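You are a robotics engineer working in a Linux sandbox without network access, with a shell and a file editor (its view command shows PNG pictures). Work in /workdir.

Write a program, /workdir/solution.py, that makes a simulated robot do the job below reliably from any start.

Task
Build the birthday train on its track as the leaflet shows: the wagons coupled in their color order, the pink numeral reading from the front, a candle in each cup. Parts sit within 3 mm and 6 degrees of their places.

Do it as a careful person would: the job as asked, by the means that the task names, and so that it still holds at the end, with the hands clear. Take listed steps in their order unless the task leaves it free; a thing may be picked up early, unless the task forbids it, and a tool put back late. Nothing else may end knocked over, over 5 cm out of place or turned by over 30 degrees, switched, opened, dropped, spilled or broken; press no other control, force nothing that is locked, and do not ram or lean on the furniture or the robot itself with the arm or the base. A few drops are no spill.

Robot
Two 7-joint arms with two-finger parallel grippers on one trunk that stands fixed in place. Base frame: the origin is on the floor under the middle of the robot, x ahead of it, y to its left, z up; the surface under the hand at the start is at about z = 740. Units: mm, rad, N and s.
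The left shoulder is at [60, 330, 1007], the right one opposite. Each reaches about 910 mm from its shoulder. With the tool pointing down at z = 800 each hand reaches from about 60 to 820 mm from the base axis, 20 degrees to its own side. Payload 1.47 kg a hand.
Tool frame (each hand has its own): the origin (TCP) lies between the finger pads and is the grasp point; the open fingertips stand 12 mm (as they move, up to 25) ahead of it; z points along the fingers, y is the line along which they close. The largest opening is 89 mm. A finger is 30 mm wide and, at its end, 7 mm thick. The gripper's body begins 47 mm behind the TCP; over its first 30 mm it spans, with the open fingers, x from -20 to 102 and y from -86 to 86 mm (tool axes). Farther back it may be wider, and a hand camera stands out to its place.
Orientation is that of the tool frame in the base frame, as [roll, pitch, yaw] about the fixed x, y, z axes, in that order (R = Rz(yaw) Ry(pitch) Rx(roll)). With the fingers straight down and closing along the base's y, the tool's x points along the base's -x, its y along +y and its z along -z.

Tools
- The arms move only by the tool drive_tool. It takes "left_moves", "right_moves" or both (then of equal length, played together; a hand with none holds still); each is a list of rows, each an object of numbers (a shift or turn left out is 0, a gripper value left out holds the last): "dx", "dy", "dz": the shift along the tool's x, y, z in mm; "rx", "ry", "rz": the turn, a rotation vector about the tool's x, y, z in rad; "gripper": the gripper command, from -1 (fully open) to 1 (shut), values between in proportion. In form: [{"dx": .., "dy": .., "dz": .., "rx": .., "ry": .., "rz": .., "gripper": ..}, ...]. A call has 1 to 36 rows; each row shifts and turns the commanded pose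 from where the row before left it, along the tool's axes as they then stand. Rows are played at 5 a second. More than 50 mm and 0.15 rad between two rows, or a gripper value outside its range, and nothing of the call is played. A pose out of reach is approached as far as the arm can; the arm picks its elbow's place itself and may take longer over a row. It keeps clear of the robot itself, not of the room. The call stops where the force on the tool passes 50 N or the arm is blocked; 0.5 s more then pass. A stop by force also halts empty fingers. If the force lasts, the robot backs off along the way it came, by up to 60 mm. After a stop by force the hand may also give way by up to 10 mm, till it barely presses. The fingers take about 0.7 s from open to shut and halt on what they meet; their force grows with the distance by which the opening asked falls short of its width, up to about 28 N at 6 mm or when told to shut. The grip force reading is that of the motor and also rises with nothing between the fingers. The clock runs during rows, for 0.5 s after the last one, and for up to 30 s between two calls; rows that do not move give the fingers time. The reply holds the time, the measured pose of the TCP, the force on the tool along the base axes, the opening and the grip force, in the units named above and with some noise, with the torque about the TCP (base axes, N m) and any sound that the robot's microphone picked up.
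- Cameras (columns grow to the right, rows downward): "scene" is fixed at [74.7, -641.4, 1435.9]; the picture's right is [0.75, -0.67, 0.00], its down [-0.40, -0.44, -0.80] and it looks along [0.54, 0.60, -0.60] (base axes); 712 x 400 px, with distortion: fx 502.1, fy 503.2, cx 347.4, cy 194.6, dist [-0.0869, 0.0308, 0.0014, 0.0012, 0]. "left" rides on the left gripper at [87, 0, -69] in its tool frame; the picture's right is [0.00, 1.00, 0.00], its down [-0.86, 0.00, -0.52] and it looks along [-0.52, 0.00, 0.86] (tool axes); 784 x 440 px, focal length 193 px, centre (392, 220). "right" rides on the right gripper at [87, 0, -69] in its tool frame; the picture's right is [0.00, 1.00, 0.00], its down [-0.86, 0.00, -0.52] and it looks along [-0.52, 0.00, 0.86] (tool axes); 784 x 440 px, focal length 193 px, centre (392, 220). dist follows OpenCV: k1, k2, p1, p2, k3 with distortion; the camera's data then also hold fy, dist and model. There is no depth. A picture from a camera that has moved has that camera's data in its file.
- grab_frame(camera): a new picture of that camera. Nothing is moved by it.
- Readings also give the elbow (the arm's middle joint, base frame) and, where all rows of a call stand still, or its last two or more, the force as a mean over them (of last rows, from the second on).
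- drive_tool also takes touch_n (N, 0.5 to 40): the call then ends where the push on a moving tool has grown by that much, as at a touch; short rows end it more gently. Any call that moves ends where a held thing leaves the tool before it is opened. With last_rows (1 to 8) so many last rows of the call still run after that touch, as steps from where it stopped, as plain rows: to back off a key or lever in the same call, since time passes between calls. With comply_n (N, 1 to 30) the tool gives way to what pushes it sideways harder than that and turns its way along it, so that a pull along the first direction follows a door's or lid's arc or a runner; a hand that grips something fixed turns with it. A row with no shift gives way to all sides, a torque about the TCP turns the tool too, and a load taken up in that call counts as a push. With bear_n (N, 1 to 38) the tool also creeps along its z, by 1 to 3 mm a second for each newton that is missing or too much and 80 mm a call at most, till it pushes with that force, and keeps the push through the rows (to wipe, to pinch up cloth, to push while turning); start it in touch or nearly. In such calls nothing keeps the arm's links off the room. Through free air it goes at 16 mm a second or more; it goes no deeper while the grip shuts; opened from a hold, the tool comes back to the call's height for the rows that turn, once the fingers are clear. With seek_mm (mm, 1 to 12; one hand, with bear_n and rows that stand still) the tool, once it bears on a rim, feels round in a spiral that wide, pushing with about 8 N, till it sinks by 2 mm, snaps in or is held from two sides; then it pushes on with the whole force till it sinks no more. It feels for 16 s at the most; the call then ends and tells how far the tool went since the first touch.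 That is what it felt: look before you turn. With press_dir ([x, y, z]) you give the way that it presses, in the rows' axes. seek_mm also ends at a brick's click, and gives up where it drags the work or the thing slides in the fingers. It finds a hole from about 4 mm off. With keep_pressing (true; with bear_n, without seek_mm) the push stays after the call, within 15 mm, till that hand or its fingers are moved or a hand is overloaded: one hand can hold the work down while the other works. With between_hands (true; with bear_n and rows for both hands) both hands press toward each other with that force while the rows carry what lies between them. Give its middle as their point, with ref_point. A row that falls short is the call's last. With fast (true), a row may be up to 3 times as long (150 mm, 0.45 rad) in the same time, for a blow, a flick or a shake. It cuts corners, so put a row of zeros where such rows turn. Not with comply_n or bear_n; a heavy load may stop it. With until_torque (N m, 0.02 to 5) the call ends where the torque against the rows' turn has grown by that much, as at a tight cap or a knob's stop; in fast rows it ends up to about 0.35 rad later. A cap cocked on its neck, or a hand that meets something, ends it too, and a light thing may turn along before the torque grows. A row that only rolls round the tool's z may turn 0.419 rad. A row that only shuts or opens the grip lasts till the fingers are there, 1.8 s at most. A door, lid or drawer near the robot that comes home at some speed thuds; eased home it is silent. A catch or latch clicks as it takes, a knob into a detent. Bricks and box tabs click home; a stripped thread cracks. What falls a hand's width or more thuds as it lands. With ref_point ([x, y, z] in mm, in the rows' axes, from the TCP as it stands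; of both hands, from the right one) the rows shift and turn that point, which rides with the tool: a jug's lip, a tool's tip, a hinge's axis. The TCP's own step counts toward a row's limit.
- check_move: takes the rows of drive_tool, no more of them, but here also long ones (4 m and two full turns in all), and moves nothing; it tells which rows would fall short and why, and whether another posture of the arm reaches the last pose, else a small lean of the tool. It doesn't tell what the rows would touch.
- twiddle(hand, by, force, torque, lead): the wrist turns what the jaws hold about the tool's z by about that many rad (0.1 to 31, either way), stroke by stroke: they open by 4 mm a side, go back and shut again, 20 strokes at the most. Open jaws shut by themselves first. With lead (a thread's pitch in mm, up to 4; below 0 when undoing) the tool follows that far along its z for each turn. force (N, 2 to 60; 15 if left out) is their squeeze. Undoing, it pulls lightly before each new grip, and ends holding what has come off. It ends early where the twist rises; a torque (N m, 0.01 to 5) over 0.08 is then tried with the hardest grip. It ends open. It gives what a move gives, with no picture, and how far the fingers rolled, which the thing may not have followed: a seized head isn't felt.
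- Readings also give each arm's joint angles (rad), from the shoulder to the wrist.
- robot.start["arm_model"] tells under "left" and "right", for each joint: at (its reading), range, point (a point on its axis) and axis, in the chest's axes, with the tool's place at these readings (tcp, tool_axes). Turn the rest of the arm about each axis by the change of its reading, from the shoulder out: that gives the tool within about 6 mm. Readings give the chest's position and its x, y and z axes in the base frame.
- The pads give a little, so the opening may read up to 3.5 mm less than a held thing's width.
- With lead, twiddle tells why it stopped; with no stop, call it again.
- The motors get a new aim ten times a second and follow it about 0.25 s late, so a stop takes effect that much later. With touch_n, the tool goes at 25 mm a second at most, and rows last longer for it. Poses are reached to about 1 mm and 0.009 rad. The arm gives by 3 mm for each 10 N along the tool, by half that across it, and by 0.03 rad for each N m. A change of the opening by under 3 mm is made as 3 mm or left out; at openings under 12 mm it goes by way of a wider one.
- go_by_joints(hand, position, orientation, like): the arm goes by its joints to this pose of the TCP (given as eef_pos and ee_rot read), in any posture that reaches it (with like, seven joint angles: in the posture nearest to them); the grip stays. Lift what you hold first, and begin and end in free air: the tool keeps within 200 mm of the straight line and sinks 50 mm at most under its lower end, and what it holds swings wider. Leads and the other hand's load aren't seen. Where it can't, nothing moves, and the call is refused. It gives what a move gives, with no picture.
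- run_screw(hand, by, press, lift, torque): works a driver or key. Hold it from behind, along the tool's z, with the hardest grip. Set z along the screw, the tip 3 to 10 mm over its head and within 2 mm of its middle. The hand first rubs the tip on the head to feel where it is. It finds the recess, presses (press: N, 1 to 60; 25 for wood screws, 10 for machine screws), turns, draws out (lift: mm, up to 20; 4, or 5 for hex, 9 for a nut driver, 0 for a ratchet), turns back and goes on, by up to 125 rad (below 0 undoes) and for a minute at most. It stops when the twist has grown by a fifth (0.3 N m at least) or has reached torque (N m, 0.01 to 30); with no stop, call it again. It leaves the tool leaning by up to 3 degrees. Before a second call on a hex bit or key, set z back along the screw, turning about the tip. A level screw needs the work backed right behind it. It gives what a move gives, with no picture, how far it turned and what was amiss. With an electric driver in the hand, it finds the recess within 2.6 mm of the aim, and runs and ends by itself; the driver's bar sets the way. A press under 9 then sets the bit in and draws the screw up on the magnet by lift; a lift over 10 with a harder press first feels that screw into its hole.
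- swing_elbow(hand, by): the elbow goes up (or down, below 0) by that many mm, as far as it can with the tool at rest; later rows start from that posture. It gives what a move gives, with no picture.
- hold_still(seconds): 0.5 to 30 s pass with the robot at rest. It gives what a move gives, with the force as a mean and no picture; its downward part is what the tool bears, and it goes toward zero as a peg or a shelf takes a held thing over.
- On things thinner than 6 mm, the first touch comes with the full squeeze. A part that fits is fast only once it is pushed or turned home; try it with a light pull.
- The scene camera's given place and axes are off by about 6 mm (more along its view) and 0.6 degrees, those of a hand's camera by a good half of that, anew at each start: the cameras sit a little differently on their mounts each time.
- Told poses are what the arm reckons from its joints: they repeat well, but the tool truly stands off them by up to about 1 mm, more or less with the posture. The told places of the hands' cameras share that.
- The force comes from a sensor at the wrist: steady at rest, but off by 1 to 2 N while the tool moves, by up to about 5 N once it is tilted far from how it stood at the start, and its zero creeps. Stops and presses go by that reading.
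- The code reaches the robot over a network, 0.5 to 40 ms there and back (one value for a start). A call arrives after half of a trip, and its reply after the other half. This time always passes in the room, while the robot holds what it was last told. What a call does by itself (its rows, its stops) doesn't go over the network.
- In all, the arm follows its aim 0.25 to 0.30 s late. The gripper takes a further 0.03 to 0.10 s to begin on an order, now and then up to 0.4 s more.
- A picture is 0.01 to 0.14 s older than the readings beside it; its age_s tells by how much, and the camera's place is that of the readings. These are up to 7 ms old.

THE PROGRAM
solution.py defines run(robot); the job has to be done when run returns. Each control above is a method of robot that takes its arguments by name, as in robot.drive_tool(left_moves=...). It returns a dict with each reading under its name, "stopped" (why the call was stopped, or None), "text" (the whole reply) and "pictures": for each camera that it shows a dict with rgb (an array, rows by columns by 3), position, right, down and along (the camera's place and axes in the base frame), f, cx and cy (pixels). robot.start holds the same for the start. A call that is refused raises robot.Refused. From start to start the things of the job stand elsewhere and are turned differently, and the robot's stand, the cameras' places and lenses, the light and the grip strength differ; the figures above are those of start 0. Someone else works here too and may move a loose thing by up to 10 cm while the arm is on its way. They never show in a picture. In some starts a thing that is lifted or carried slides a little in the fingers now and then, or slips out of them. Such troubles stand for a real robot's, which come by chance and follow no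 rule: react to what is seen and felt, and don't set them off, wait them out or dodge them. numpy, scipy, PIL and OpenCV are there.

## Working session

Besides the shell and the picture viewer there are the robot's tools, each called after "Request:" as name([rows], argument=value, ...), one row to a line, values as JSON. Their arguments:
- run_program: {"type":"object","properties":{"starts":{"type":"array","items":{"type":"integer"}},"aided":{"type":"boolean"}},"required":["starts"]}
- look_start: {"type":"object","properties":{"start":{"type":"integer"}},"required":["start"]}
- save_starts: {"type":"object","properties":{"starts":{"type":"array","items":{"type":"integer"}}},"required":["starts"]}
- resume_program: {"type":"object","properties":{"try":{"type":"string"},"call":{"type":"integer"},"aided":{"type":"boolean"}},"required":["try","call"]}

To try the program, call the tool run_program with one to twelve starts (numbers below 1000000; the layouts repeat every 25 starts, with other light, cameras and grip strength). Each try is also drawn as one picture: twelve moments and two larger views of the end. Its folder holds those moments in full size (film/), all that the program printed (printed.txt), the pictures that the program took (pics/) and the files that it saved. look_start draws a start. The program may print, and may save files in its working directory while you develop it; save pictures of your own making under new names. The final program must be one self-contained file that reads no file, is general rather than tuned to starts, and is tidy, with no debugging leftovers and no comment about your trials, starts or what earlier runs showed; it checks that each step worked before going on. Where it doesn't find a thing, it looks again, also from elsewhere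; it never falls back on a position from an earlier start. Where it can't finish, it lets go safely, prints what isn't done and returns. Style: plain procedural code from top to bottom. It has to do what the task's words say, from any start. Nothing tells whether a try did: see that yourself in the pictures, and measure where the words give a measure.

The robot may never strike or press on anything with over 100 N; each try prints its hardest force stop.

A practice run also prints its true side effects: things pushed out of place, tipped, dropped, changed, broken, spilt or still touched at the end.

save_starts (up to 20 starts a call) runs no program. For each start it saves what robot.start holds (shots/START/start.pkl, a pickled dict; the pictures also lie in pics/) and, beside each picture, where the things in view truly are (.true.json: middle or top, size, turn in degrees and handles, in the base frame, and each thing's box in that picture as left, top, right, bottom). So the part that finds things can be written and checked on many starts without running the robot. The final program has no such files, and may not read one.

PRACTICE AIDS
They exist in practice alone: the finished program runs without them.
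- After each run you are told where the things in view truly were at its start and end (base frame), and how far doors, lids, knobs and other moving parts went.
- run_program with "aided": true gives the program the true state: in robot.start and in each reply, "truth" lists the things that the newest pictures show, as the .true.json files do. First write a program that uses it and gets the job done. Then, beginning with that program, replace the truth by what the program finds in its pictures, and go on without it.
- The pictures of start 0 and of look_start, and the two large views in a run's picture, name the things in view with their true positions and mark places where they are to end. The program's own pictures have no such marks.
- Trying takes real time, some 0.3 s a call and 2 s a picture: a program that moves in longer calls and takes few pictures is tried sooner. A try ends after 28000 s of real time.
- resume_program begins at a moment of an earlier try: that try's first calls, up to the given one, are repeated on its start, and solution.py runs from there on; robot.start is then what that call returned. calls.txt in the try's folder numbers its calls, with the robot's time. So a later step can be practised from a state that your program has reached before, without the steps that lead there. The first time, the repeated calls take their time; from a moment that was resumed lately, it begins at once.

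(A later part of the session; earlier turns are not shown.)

View /workdir/runs/017_start12/film.png

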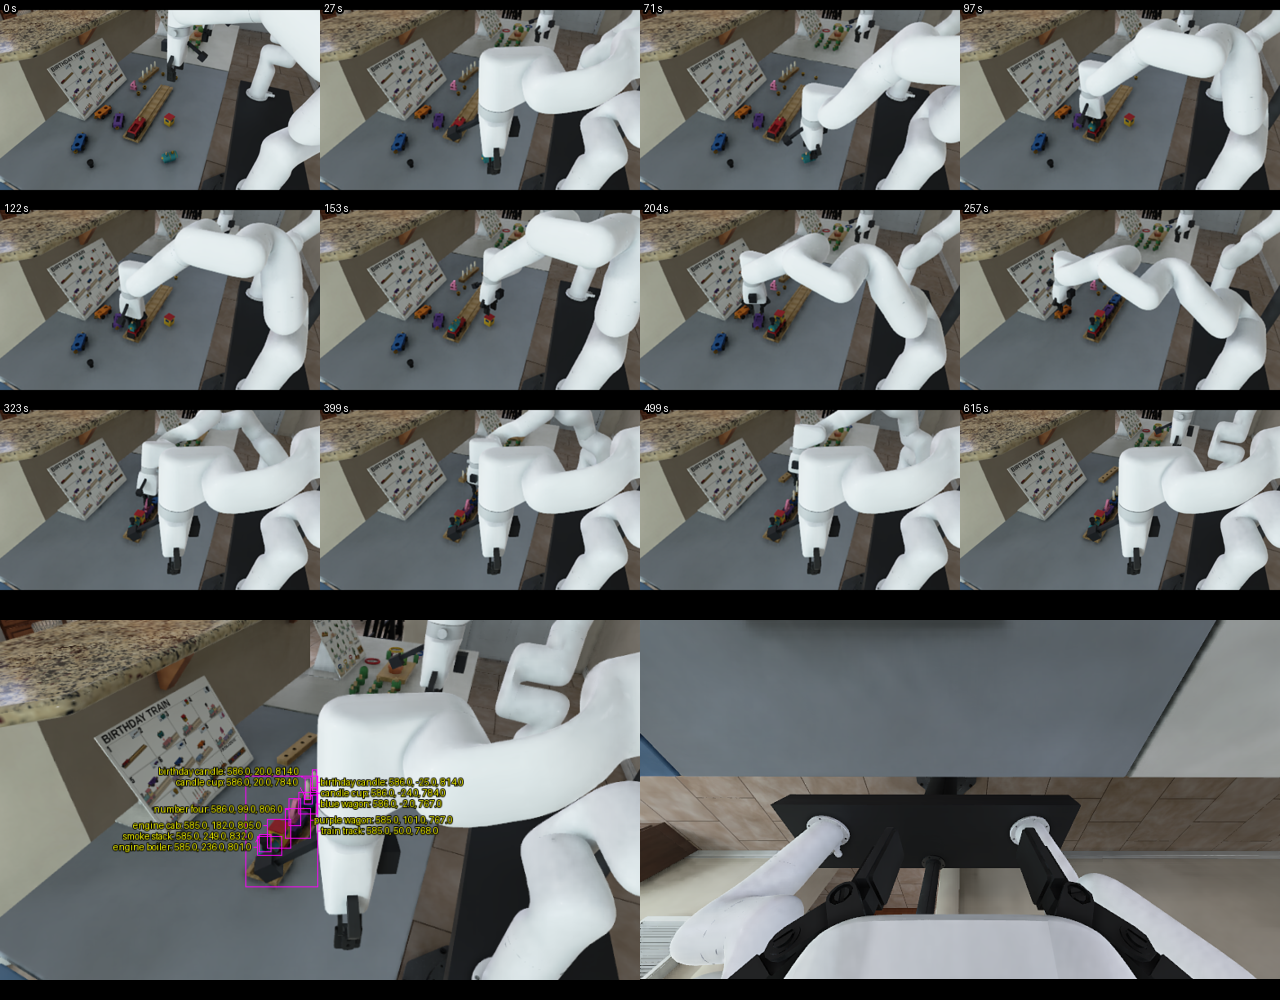

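```bash
cd /workdir && sed -n 512,730p runs/017_start3/trace.txt | cut -c1-190
```

```text
  312.6 work_on ========== cup 3
  312.6   plan_transfer cup right final=True w22.0 take(600.7 -305.4 775.8 | y30.9 p0.0 r-180.0) give(535.7 -126.6 809.5 | y-90.3 p0.0 r-180.0) [0.3s]
  312.6    #193 check: every row is in reach
  312.6 pick_up 
  318.6    #194 right 24 rows  -> [ 601.  -305.3  821.2] gap 30.4 F [0.3 0.2 0. ] 
  319.6    #195 right 1 rows -0.08108108108108114 -> [ 601.  -305.3  821.2] gap 47.6 F [0.3 0.2 0. ] 
  319.6    #196 grab_frame {'camera': 'right'}
  319.6   make_view v53 (601.0 -305.3 821.2 | y31.1 p0.1 r179.9) [0.0s]
  319.6     fit133 cup v[53] q0.85 (601.5 -306.0 740.0 | y30.7 p-0.0 r0.0) moved(0.7 -0.6 0.1) 0.3deg TRUE err(0.5 -1.0 0.0) yaw 166.0
  320.6    #197 right 2 rows  -> [ 601.  -306.1  809.7] gap 47.6 F [ 0.   0.4 -0.4] 
  323.0    #198 right 9 rows {'touch_n': 5} -> [ 601.5 -306.4  775.9] gap 47.6 F [-0.2  0.3 -0.1] 
  323.0   lower False (33.0, 4, 5) [0.0s]
  323.0    #199 grab_frame {'camera': 'right'}
  323.0   make_view v54 (601.5 -306.4 775.9 | y30.6 p0.1 r179.9) [0.0s]
  323.0     fit134 cup v[54] q0.86 (601.6 -306.3 740.1 | y30.4 p-0.0 r0.0) moved(0.1 -0.3 0.1) 0.3deg TRUE err(0.6 -1.3 0.1) yaw 166.0
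  323.0     fit135 cup v[53, 54] q0.86 (601.7 -306.1 740.3 | y30.4 p-0.0 r0.0) moved(0.1 0.2 0.2) 0.0deg TRUE err(0.7 -1.1 0.3) yaw 166.0
  324.2    #200 right 1 rows 1.0 -> [ 601.7 -306.3  776.1] gap 21.9 F [-0.2  0.1 -0.2] 
  324.2 seat 
  329.6    #201 right 24 rows  -> [ 535.9 -126.8  833.1] gap 21.9 F [-0.3 -0.2 -0.3] 
  329.6    #202 grab_frame {'camera': 'right'}
  329.6   make_view v55 (535.9 -126.8 833.1 | y-90.1 p0.1 r179.9) [0.0s]
  329.6     fit136 track v[55] q0.83 (537.0 170.2 739.3 | y-90.2 p0.1 r0.0) moved(-0.2 -0.1 -0.1) 0.1deg TRUE err(1.4 5.2 -29.0) yaw -90.0
  329.6     fit137 orange v[55] q0.95 (535.7 -153.5 751.4 | y-90.3 p0.0 r0.1) moved(-0.2 -4.8 -0.1) 0.1deg TRUE err(0.7 -0.4 -0.7) yaw -90.0
  329.6     fit138 cup v[55] q0.87 (535.8 -126.9 797.4 | y-90.1 p0.0 r-0.2) moved(-0.1 0.0 0.1) 0.1deg TRUE err(0.8 -0.9 0.4) yaw 46.0
  329.6     fit139 cup v[55] q0.84 (535.7 -127.5 798.0 | y-90.1 p-0.2 r-0.4) moved(-0.1 -0.6 0.7) 0.3deg TRUE err(0.8 -1.5 1.0) yaw 46.0
  330.7    #203 right 2 rows  -> [ 535.7 -131.1  822.4] gap 21.9 F [-0.1  0.1 -0.5] 
  330.7    #204 grab_frame {'camera': 'right'}
  330.7   make_view v56 (535.7 -131.1 822.4 | y-90.1 p0.0 r179.9) [0.0s]
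  330.7     fit140 track v[56] q0.88 (537.5 170.5 739.2 | y-90.3 p0.1 r0.0) moved(0.5 0.3 -0.1) 0.1deg TRUE err(1.7 5.5 -29.1) yaw -90.0
  330.7     fit141 orange v[56] q0.97 (535.9 -153.5 751.3 | y-90.5 p0.1 r0.1) moved(0.1 -0.3 0.1) 0.0deg TRUE err(0.8 -0.4 -0.8) yaw -90.0
  330.7     fit142 cup v[56] q0.71 (535.6 -131.3 786.8 | y-90.1 p-0.1 r-0.2) moved(0.0 -0.0 0.0) 0.0deg TRUE err(0.6 -1.3 0.8) yaw 46.0
  330.7     fit143 cup v[56] q0.70 (535.5 -132.0 787.4 | y-90.1 p-0.4 r-0.4) moved(-0.0 -0.7 0.7) 0.4deg TRUE err(0.6 -1.9 1.4) yaw 46.0
  331.9    #205 right 2 rows  -> [ 535.7 -131.1  820.4] gap 21.9 F [-0.5  0.  -0.6] 
  333.8    #206 right 10 rows {'touch_n': 3} -> [ 536.2 -131.2  813. ] gap 21.9 F [0.  0.1 0.1] stopped in row 7 (right hand): the force on the tool changed by as much as was asked; the comm
  333.8   lower True (15, 1.5, 3) [0.0s]
  333.8   height_left 4.1 [0.0s]
  333.8   height_left 4.1 [0.0s]
  335.4    #207 right 5 rows {'touch_n': 8} -> [ 536.3 -130.8  812.5] gap 21.9 F [-0.2  0.1 -0.4] stopped in row 5 (right hand): the force on the tool changed by as much as was asked; the co
  335.4   lower True (np.float64(7.051208180163258), 1.5, 8) [0.0s]
  335.4   height_left 3.6 [0.0s]
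  335.4   height_left 3.6 [0.0s]
  336.4    #208 right 2 rows  -> [ 535.9 -131.7  819.4] gap 21.9 F [ 0.   0.3 -0.7] 
  337.4    #209 right 2 rows  -> [ 535.9 -131.7  819.4] gap 21.9 F [-0.1  0.3 -0.6] 
  339.4    #210 right 10 rows {'touch_n': 3} -> [ 535.8 -131.5  812.1] gap 21.9 F [ 0.1 -0.1  0. ] stopped in row 7 (right hand): the force on the tool changed by as much as was asked; the c
  339.4   lower True (15, 1.5, 3) [0.0s]
  339.4   height_left 3.2 [0.0s]
  339.4   height_left 3.2 [0.0s]
  341.1    #211 right 5 rows {'touch_n': 8} -> [ 536.3 -131.2  809.1] gap 21.9 F [-0.3 -0.1  0.7] stopped in row 5 (right hand): the force on the tool changed by as much as was asked; the co
  341.1   lower True (np.float64(6.150600027897781), 1.5, 8) [0.0s]
  341.1   height_left 0.2 [0.0s]
  341.1 let_go 
  342.1    #212 right 1 rows 0.30180180180180183 -> [ 536.3 -131.2  809. ] gap 30.8 F [-0.3  0.3 -0.2] 
  343.7    #213 right 5 rows  -> [ 535.3 -131.5  854.1] gap 30.8 F [-0.2 -0.1  0. ] 
  343.7    #214 grab_frame {'camera': 'right'}
  343.7   make_view v57 (535.3 -131.5 854.1 | y-90.6 p0.1 r-180.0) [0.0s]
  343.7     fit144 track v[57] q0.75 (537.3 170.9 739.4 | y-90.3 p0.1 r0.0) moved(-0.2 0.4 0.2) 0.0deg TRUE err(1.5 5.9 -28.9) yaw -90.0
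  343.7     fit145 orange v[57] q0.91 (536.0 -152.2 751.7 | y-90.2 p0.1 r0.1) moved(0.3 0.9 0.2) 0.3deg TRUE err(0.9 -0.1 -0.4) yaw -90.0
  343.7     fit146 cup v[57] q0.85 (536.3 -130.1 773.9 | y-90.1 p0.9 r0.2) moved(0.3 0.2 0.2) 0.9deg TRUE err(1.3 -0.2 -0.1) yaw 45.0
  343.7   sits_right True [0.3 0.9] [0.1s]
  343.7 work_on ========== cup 4
  343.7   plan_transfer cup right final=True w22.0 take(642.7 -310.2 775.7 | y-73.8 p0.0 r-180.0) give(535.9 -174.3 809.5 | y-90.2 p0.0 r-180.0) [0.3s]
  343.7    #215 check: every row is in reach
  343.7 pick_up 
  347.4    #216 right 13 rows  -> [ 643.2 -310.1  820.9] gap 30.8 F [-0.2  0.   0. ] 
  348.4    #217 right 1 rows -0.08108108108108114 -> [ 643.2 -310.1  820.9] gap 47.9 F [-0.2  0.   0. ] 
  348.4    #218 grab_frame {'camera': 'right'}
  348.4   make_view v58 (643.2 -310.1 820.9 | y-73.6 p-0.1 r-180.0) [0.0s]
  348.4     fit147 cup v[58] q0.77 (643.8 -310.1 740.1 | y-75.1 p0.0 r-0.0) moved(1.1 0.1 0.2) 0.3deg TRUE err(-0.2 -1.1 0.1) yaw -88.0
  349.5    #219 right 2 rows  -> [ 643.7 -310.1  809.2] gap 47.9 F [-0.3  0.1  0.1] 
  351.9    #220 right 9 rows {'touch_n': 5} -> [ 644.  -310.3  775.8] gap 47.9 F [ 0.3  0.  -0.1] 
  351.9   lower False (33.0, 4, 5) [0.0s]
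  351.9    #221 grab_frame {'camera': 'right'}
  351.9   make_view v59 (644.0 -310.3 775.8 | y-74.1 p-0.1 r180.0) [0.0s]
  351.9     fit148 cup v[59] q0.85 (643.8 -310.6 740.2 | y-75.2 p0.0 r-0.0) moved(0.0 -0.5 0.1) 0.1deg TRUE err(-0.2 -1.6 0.2) yaw -88.0
  351.9     fit149 cup v[58, 59] q0.84 (643.8 -310.4 740.1 | y-75.2 p0.0 r-0.0) moved(-0.0 0.2 -0.1) 0.0deg TRUE err(-0.2 -1.4 0.1) yaw -88.0
  353.2    #222 right 1 rows 1.0 -> [ 644.  -310.3  776. ] gap 21.2 F [ 0.1 -0.1 -0.1] 
  353.2 seat 
  357.2    #223 right 17 rows  -> [ 536.1 -174.8  833.1] gap 21.2 F [-0.1 -0.1 -0.5] 
  357.2    #224 grab_frame {'camera': 'right'}
  357.2   make_view v60 (536.1 -174.8 833.1 | y-89.9 p-0.1 r-179.7) [0.0s]
  357.2     fit150 track v[60] q0.76 (537.5 168.4 739.3 | y-90.3 p0.1 r0.0) moved(0.2 -2.5 -0.1) 0.0deg TRUE err(1.7 3.4 -29.0) yaw -90.0
  357.2     fit151 orange v[60] q0.93 (536.2 -152.5 751.7 | y-90.3 p0.1 r0.1) moved(0.1 2.3 0.1) 0.1deg TRUE err(1.2 -0.4 -0.4) yaw -90.0
  357.2     fit152 cup v[60] q0.86 (536.3 -175.0 797.2 | y-89.9 p-0.0 r0.4) moved(0.0 -0.2 -0.0) 0.1deg TRUE err(0.3 -1.0 0.2) yaw -105.0
  357.2     fit153 cup v[60] q0.95 (536.4 -175.8 798.0 | y-89.9 p-0.3 r0.5) moved(0.1 -0.9 0.8) 0.3deg TRUE err(0.3 -1.7 1.0) yaw -105.0
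  358.4    #225 right 2 rows  -> [ 536.2 -173.7  822.5] gap 21.2 F [-0.2  0.2 -0.7] 
  358.4    #226 grab_frame {'camera': 'right'}
  358.4   make_view v61 (536.2 -173.7 822.5 | y-90.4 p0.2 r179.8) [0.0s]
  358.4     fit154 track v[61] q0.95 (537.6 164.9 739.3 | y-90.3 p0.1 r0.0) moved(0.1 -3.5 -0.0) 0.0deg TRUE err(1.7 -0.1 -29.0) yaw -90.0
  358.4     fit155 orange v[61] q0.92 (536.3 -152.5 751.7 | y-90.4 p0.1 r0.1) moved(0.1 3.5 0.1) 0.1deg TRUE err(1.3 -0.4 -0.4) yaw -90.0
  358.4     fit156 cup v[61] q0.77 (536.1 -174.5 787.4 | y-90.4 p0.1 r-0.1) moved(-0.0 -0.0 0.0) 0.0deg TRUE err(1.1 -1.5 1.4) yaw -105.0
  358.4     fit157 cup v[61] q0.81 (536.1 -174.6 787.6 | y-90.4 p0.1 r-0.1) moved(-0.1 -0.2 0.2) 0.1deg TRUE err(1.1 -1.7 1.6) yaw -105.0
  359.5    #227 right 2 rows  -> [ 536.2 -173.6  819.2] gap 21.2 F [-0.3  0.2 -0.4] 
  361.8    #228 right 10 rows {'touch_n': 3} -> [ 536.9 -173.7  810.3] gap 20.4 F [-0.2  0.   0.1] stopped in row 9 (right hand): the force on the tool changed by as much as was asked; the c
  361.8   lower True (15, 1.5, 3) [0.0s]
  361.8   height_left 1.5 [0.0s]
  361.8   height_left 1.5 [0.0s]
  361.8 let_go 
  362.8    #229 right 1 rows 0.30180180180180183 -> [ 536.9 -173.7  810.2] gap 30.8 F [-0.3  0.   0. ] 
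  364.4    #230 right 5 rows  -> [ 536.4 -173.8  855.3] gap 30.8 F [-0.1  0.3 -0.3] 
  364.4    #231 grab_frame {'camera': 'right'}
  364.4   make_view v62 (536.4 -173.8 855.3 | y-90.4 p0.2 r179.8) [0.0s]
  364.4     fit158 track v[62] q0.90 (537.7 164.7 739.3 | y-90.3 p0.1 r0.0) moved(0.1 -0.2 0.0) 0.0deg TRUE err(1.8 -0.3 -29.0) yaw -90.0
  364.4     fit159 orange v[62] q0.94 (536.2 -152.1 751.8 | y-90.0 p0.1 r0.1) moved(-0.1 0.7 0.1) 0.3deg TRUE err(1.2 0.1 -0.3) yaw -90.0
  364.4     fit160 cup v[62] q0.79 (536.6 -173.5 774.0 | y-90.1 p0.5 r-0.0) moved(0.4 0.6 0.2) 0.5deg TRUE err(0.6 -0.6 0.0) yaw -115.0
  364.4   sits_right True [0.7 0.5] [0.1s]
  364.4 work_on ========== candle 1
  364.4   plan_transfer candle right final=True w12 take(747.7 -129.8 812.0 | y-10.3 p-10.0 r-180.0) give(536.6 -36.7 845.2 | y89.2 p-10.0 r180.0) [0.4s]
  364.4    #232 check: every row is in reach
  364.4 pick_up 
  369.2    #233 right 18 rows  -> [ 747.7 -130.2  856.9] gap 30.8 F [-0.1 -0.4 -0.6] 
  370.2    #234 right 1 rows 0.14414414414414412 -> [ 747.7 -130.2  856.9] gap 37.6 F [-0.2 -0.3 -0.7] 
  370.2    #235 grab_frame {'camera': 'right'}
  370.2   make_view v63 (747.7 -130.2 856.9 | y-10.3 p-10.3 r179.8) [0.0s]
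  370.2     fit161 rack v[63] q0.94 (736.8 -204.2 739.3 | y79.6 p-0.0 r0.0) moved(0.0 -0.1 -0.3) 0.1deg
  370.2     fit162 candle v[63] q1.00 (750.6 -130.5 745.3 | y169.6 p-0.5 r-0.1) moved(0.2 -0.1 -0.0) 0.5deg TRUE err(-0.1 -1.6 -0.2) yaw -100.0
  371.3    #236 right 2 rows  -> [ 748.7 -130.   844.2] gap 37.6 F [-0.4 -0.2 -0.6] 
  373.7    #237 right 9 rows {'touch_n': 5} -> [ 748.8 -130.5  811.1] gap 37.6 F [-0.1 -0.1 -0.4] 
  373.7   lower False (33.0, 4, 5) [0.0s]
  373.7    #238 grab_frame {'camera': 'right'}
  373.7   make_view v64 (748.8 -130.5 811.1 | y-10.4 p-9.5 r-179.9) [0.0s]
  373.7     fit163 rack v[64] q0.94 (737.1 -204.4 738.9 | y79.6 p-0.0 r0.0) moved(0.3 -0.3 -0.5) 0.0deg
  373.7     fit164 candle v[64] q0.68 (750.5 -130.7 744.9 | y169.6 p-0.5 r-0.1) moved(-0.4 0.1 0.0) 0.0deg TRUE err(-0.2 -1.8 -0.6) yaw -100.0
  373.7     fit165 rack v[63, 64] q0.95 (736.9 -204.4 738.7 | y79.6 p-0.0 r0.0) moved(-0.2 0.0 -0.2) 0.0deg
  373.7     fit166 candle v[63, 64] q0.82 (750.3 -130.6 744.7 | y169.6 p-0.5 r-0.1) moved(0.1 0.1 -0.0) 0.0deg TRUE err(-0.4 -1.7 -0.8) yaw -100.0
  375.0    #239 right 1 rows 1.0 -> [ 748.9 -130.3  812.3] gap 12.1 F [-0.3 -0.1 -0.5] 
  375.0 seat 
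  380.0    #240 right 22 rows  -> [536.7 -36.2 877.6] gap 12.1 F [ 0.   0.9 -0.5] 
  380.0    #241 grab_frame {'camera': 'right'}
  380.0   make_view v65 (536.7 -36.2 877.6 | y89.3 p-9.8 r179.9) [0.0s]
  380.0     fit167 track v[65] q0.85 (536.9 163.0 739.5 | y-90.3 p0.1 r0.0) moved(-0.8 -1.7 0.2) 0.0deg TRUE err(1.0 -2.0 -28.8) yaw -90.0
  380.0     fit168 blue v[65] q0.76 (535.7 -57.3 751.6 | y-90.5 p0.5 r-0.4) moved(0.3 0.7 0.1) 0.2deg TRUE err(0.8 -6.3 -0.5) yaw -90.0
  380.0     fit169 cup v[65] q0.31 (535.7 -34.1 774.0 | y-90.5 p0.7 r-0.1) moved(-0.4 0.9 -0.0) 0.1deg TRUE err(0.8 -6.3 0.0) yaw -68.0
  380.0 !!!!! SETBACK its place is not as expected
  380.0 recover 
  380.0 put_away 
  380.0    #242 check: every row is in reach
  380.0 set_down 
  384.3    #243 right 17 rows  -> [360.1 -42.4 821.2] gap 12.1 F [ 0.   0.7 -0.3] 
  384.3    #244 grab_frame {'camera': 'right'}
  384.3   make_view v66 (360.1 -42.4 821.2 | y89.7 p-9.9 r179.8) [0.0s]
  384.3     fit170 candle v[66] q0.56 (360.3 -40.8 753.7 | y-90.3 p-0.3 r-0.0) moved(-0.0 -0.3 0.1) 0.3deg TRUE err(1.3 -1.6 -0.8) yaw 0.0
  384.3     fit171 candle v[66] q0.55 (360.3 -40.9 754.7 | y-90.3 p0.9 r-0.2) moved(-0.1 -0.4 1.1) 1.0deg TRUE err(1.4 -2.4 0.2) yaw 0.0
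  385.4    #245 right 2 rows  -> [359.5 -41.8 815.3] gap 12.1 F [ 0.   0.6 -0.5] 
  387.6    #246 right 14 rows {'touch_n': 3} -> [360.2 -42.1 806.3] gap 12.1 F [0.  0.7 0. ] stopped in row 9 (right hand): the force on the tool changed by as much as was asked; the command
  387.6   lower True (20, 1.5, 3) [0.0s]
  387.6 let_go 
  388.6    #247 right 1 rows 0.527027027027027 -> [360.2 -42.1 806.3] gap 20.7 F [0.  0.7 0.1] 
  390.2    #248 right 5 rows  -> [360.5 -42.1 851.4] gap 20.7 F [ 0.   0.5 -0.6] 
  391.8    #249 right 5 rows  -> [360.4 -42.6 896.7] gap 20.7 F [-0.3  0.7 -0.6] 
  391.8 look_around 
  397.0    #250 right 23 rows  -> [ 340.8 -459.8 1000.8] gap 20.7 F [0.1 0.5 0. ] 
  398.7    #251 joints right [-0.18 -0.59 -0.21  2.47 -0.12  1.26  0.12] 
  400.1    #252 left 1 rows -1.0 -> [339.8 459.4 999.8] gap 88.7 F [-0.5 -0.2  0.3] 
  404.5    #253 left 19 rows  -> [537.5 113.1 899.8] gap 88.7 F [-0.6 -0.4  0.6] 
  404.5    #254 grab_frame {'camera': 'left'}
  404.5   make_view v67 (537.5 113.1 899.8 | y85.7 p-11.9 r-179.8) [0.0s]
  409.8    #255 left 23 rows  -> [537.3 113.5 900.3] gap 88.7 F [-0.2  0.   1.3] 
  409.8    #256 grab_frame {'camera': 'left'}
  409.8   make_view v68 (537.3 113.5 900.3 | y-24.3 p-11.9 r180.0) [0.0s]
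  415.1    #257 left 23 rows  -> [537.5 113.  900.1] gap 88.7 F [-0.8 -0.2 -0.8] 
  415.1    #258 grab_frame {'camera': 'left'}
  415.1   make_view v69 (537.5 113.0 900.1 | y-134.5 p-11.8 r-180.0) [0.0s]
  415.1     fit172 track v[67, 68, 69] q0.81 (535.0 163.8 739.8 | y-90.0 p0.1 r-0.0) moved(-1.9 0.8 0.3) 0.4deg TRUE err(0.1 -1.2 -28.5) yaw -90.0
  415.1     fit173 track v[67, 68, 69] q0.81 (535.0 163.8 739.8 | y-90.0 p0.1 r-0.0) moved(-0.0 0.0 -0.0) 0.0deg TRUE err(0.1 -1.2 -28.5) yaw -90.0
  415.1     fit174 boiler v[67, 68, 69] q0.79 (535.4 183.0 772.7 | y-90.0 p-0.1 r0.0) moved(0.4 -0.4 -0.8) 0.1deg TRUE err(0.4 -0.5 -1.8) yaw -90.0
  415.1   sits_right True [0.9 0.1] [0.2s]
  415.1     fit175 track v[67, 68, 69] q0.81 (535.0 163.8 739.7 | y-90.0 p0.1 r-0.0) moved(-0.0 0.0 -0.0) 0.0deg TRUE err(0.1 -1.2 -28.5) yaw -90.0
  415.1     fit176 cab v[67, 68, 69] q0.80 (534.5 132.0 781.4 | y-90.2 p-0.1 r-0.5) moved(-0.5 0.2 -0.3) 0.6deg TRUE err(-0.3 0.0 -0.6) yaw 0.0
  415.1   sits_right True [0.5 0.6] [0.2s]
  415.1     fit177 track v[67, 68, 69] q0.82 (535.0 163.8 739.7 | y-90.0 p0.1 r-0.0) moved(-0.0 0.0 -0.0) 0.0deg TRUE err(0.1 -1.2 -28.5) yaw -90.0
  415.1     fit178 boiler v[67, 68, 69] q0.78 (535.4 183.0 772.6 | y-90.1 p-0.1 r-0.0) moved(-0.0 -0.0 -0.1) 0.1deg TRUE err(0.4 -0.5 -1.9) yaw -90.0
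  415.1     fit179 stack v[67, 68, 69] q0.96 (535.2 198.2 815.9 | y-90.1 p-0.4 r-0.3) moved(-0.2 -0.8 0.3) 0.5deg TRUE err(0.2 -0.6 -0.5) yaw 128.0
  415.1   sits_right True [0.8 0.5] [0.2s]
  415.1     fit180 track v[67, 68, 69] q0.81 (535.0 163.8 739.7 | y-90.0 p0.1 r-0.0) moved(-0.0 0.0 -0.0) 0.0deg TRUE err(0.1 -1.2 -28.5) yaw -90.0
  415.1     fit181 purple v[67, 68, 69] q0.85 (535.1 49.2 751.5 | y-89.9 p-0.9 r-0.7) moved(-0.0 -0.6 -0.0) 1.1deg TRUE err(0.2 -0.4 -0.6) yaw -90.0
  415.1   sits_right True [0.4 1.1] [0.2s]
  415.1     fit182 track v[67, 68, 69] q0.81 (535.0 163.8 739.6 | y-90.0 p0.1 r-0.0) moved(-0.0 -0.0 -0.0) 0.0deg TRUE err(0.1 -1.2 -28.5) yaw -90.0
  415.1     fit183 purple v[67, 68, 69] q0.87 (535.0 49.2 751.5 | y-90.0 p-0.9 r-0.7) moved(-0.0 -0.1 0.0) 0.0deg TRUE err(0.2 -0.4 -0.6) yaw -90.0
  415.1     fit184 numeral v[67, 68, 69] q0.91 (535.4 49.7 773.9 | y-90.2 p0.4 r-0.2) moved(0.1 0.2 0.4) 0.5deg TRUE err(0.5 -0.5 -0.1) yaw -90.0
  415.1   sits_right True [0.5 0.5] [0.3s]
  415.1 look_around 
  423.0    #259 left 30 rows  -> [ 340.4  460.4 1000.2] gap 88.7 F [-0.3 -0.2  0.3] 
  425.0    #260 joints left [-0.18 -0.6  -0.21  2.47 -0.12  1.26  0.13] 
  426.4    #261 right 1 rows -1.0 -> [ 340.2 -460.  1000.1] gap 88.7 F [0.1 0.3 0. ] 
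  431.0    #262 right 20 rows  -> [ 533.7 -102.2  898.9] gap 88.7 F [-0.2 -0.3  0.4] 
  432.0    #263 right 2 rows  -> [ 533.6 -102.3  899.1] gap 88.7 F [-0.1 -0.3  0.3] 
  432.0    #264 grab_frame {'camera': 'right'}
  432.0   make_view v70 (533.6 -102.3 899.1 | y-84.3 p-11.9 r180.0) [0.0s]
  437.3    #265 right 23 rows  -> [ 534.9 -103.6  899.2] gap 88.7 F [ 0.2  0.2 -0.6] 
  437.3    #266 grab_frame {'camera': 'right'}
  437.3   make_view v71 (534.9 -103.6 899.2 | y25.6 p-11.9 r179.9) [0.0s]
  442.6    #267 right 23 rows  -> [ 535.4 -103.2  899.7] gap 88.7 F [0.1 1.  0. ] 
  442.6    #268 grab_frame {'camera': 'right'}
  442.6   make_view v72 (535.4 -103.2 899.7 | y135.4 p-11.8 r180.0) [0.0s]
  442.6     fit185 track v[70, 71, 72] q0.78 (536.9 162.4 741.2 | y-90.2 p0.0 r-0.0) moved(2.0 -1.4 1.5) 0.3deg TRUE err(1.3 -2.6 -26.9) yaw -90.0
  442.6     fit186 track v[70, 71, 72] q0.81 (537.0 162.0 741.8 | y-90.3 p0.0 r-0.0) moved(0.1 -0.4 0.6) 0.0deg TRUE err(1.3 -3.0 -26.3) yaw -90.0
  442.6     fit187 blue v[70, 71, 72] q0.87 (536.2 -52.5 753.8 | y-90.5 p-1.0 r0.1) moved(0.2 1.9 0.1) 1.0deg TRUE err(1.2 -1.1 1.7) yaw -90.0
  442.6   sits_right True [2.2 1. ] [0.2s]
  442.6     fit188 track v[70, 71, 72] q0.81 (537.0 161.8 741.9 | y-90.3 p0.0 r-0.0) moved(-0.0 -0.1 0.1) 0.0deg TRUE err(1.3 -3.2 -26.3) yaw -90.0
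  442.6     fit189 orange v[70, 71, 72] q0.89 (535.9 -152.1 753.2 | y-90.0 p0.6 r0.1) moved(0.4 3.1 -0.4) 0.6deg TRUE err(0.9 -0.1 1.1) yaw -90.0
  442.6   sits_right False [3.  0.6] [0.2s]
  442.6     fit190 track v[70, 71, 72] q0.82 (537.0 161.8 741.9 | y-90.3 p0.0 r-0.0) moved(-0.0 -0.0 0.0) 0.0deg TRUE err(1.3 -3.2 -26.2) yaw -90.0
  442.6     fit191 blue v[70, 71, 72] q0.87 (536.2 -52.5 753.9 | y-90.5 p-1.0 r0.1) moved(0.0 0.2 0.0) 0.0deg TRUE err(1.2 -1.1 1.8) yaw -90.0
  442.6     fit192 cup v[70, 71, 72] q0.85 (536.5 -29.8 776.2 | y-90.5 p0.1 r-0.4) moved(0.1 0.3 0.7) 0.4deg TRUE err(1.5 -1.9 2.2) yaw -68.0
  442.6   sits_right True [0.8 0.4] [0.2s]
  442.6     fit193 track v[70, 71, 72] q0.82 (537.0 161.8 741.9 | y-90.3 p0.1 r-0.0) moved(-0.0 -0.0 0.0) 0.0deg TRUE err(1.3 -3.2 -26.2) yaw -90.0
  442.6     fit194 blue v[70, 71, 72] q0.87 (536.2 -52.5 753.9 | y-90.4 p-1.0 r0.1) moved(-0.0 0.0 -0.0) 0.0deg TRUE err(1.2 -1.1 1.8) yaw -90.0
  442.6     fit195 cup v[70, 71, 72] q0.93 (536.1 -74.2 776.4 | y-90.3 p0.2 r-0.4) moved(0.1 -0.0 0.1) 0.4deg TRUE err(1.2 -1.2 2.4) yaw -157.0
  442.6   sits_right True [0.3 0.5] [0.2s]
  442.6 work_on ========== orange wagon
  442.6 find_again 
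  442.6 look_around 
  444.4    #269 right 1 rows -1.0 -> [ 535.3 -103.2  899.6] gap 88.7 F [0. 1. 0.] 
  446.6    #270 right 8 rows  -> [ 535.4 -151.1  899.4] gap 88.7 F [-0.1  0.8  0.3] 
  446.6    #271 grab_frame {'camera': 'right'}
  446.6   make_view v73 (535.4 -151.1 899.4 | y130.4 p-12.1 r-179.8) [0.0s]
  451.9    #272 right 23 rows  -> [ 535.3 -151.2  899.5] gap 88.7 F [ 0.1  0.2 -1. ] 
  451.9    #273 grab_frame {'camera': 'right'}
  451.9   make_view v74 (535.3 -151.2 899.5 | y20.7 p-11.9 r179.7) [0.0s]
```

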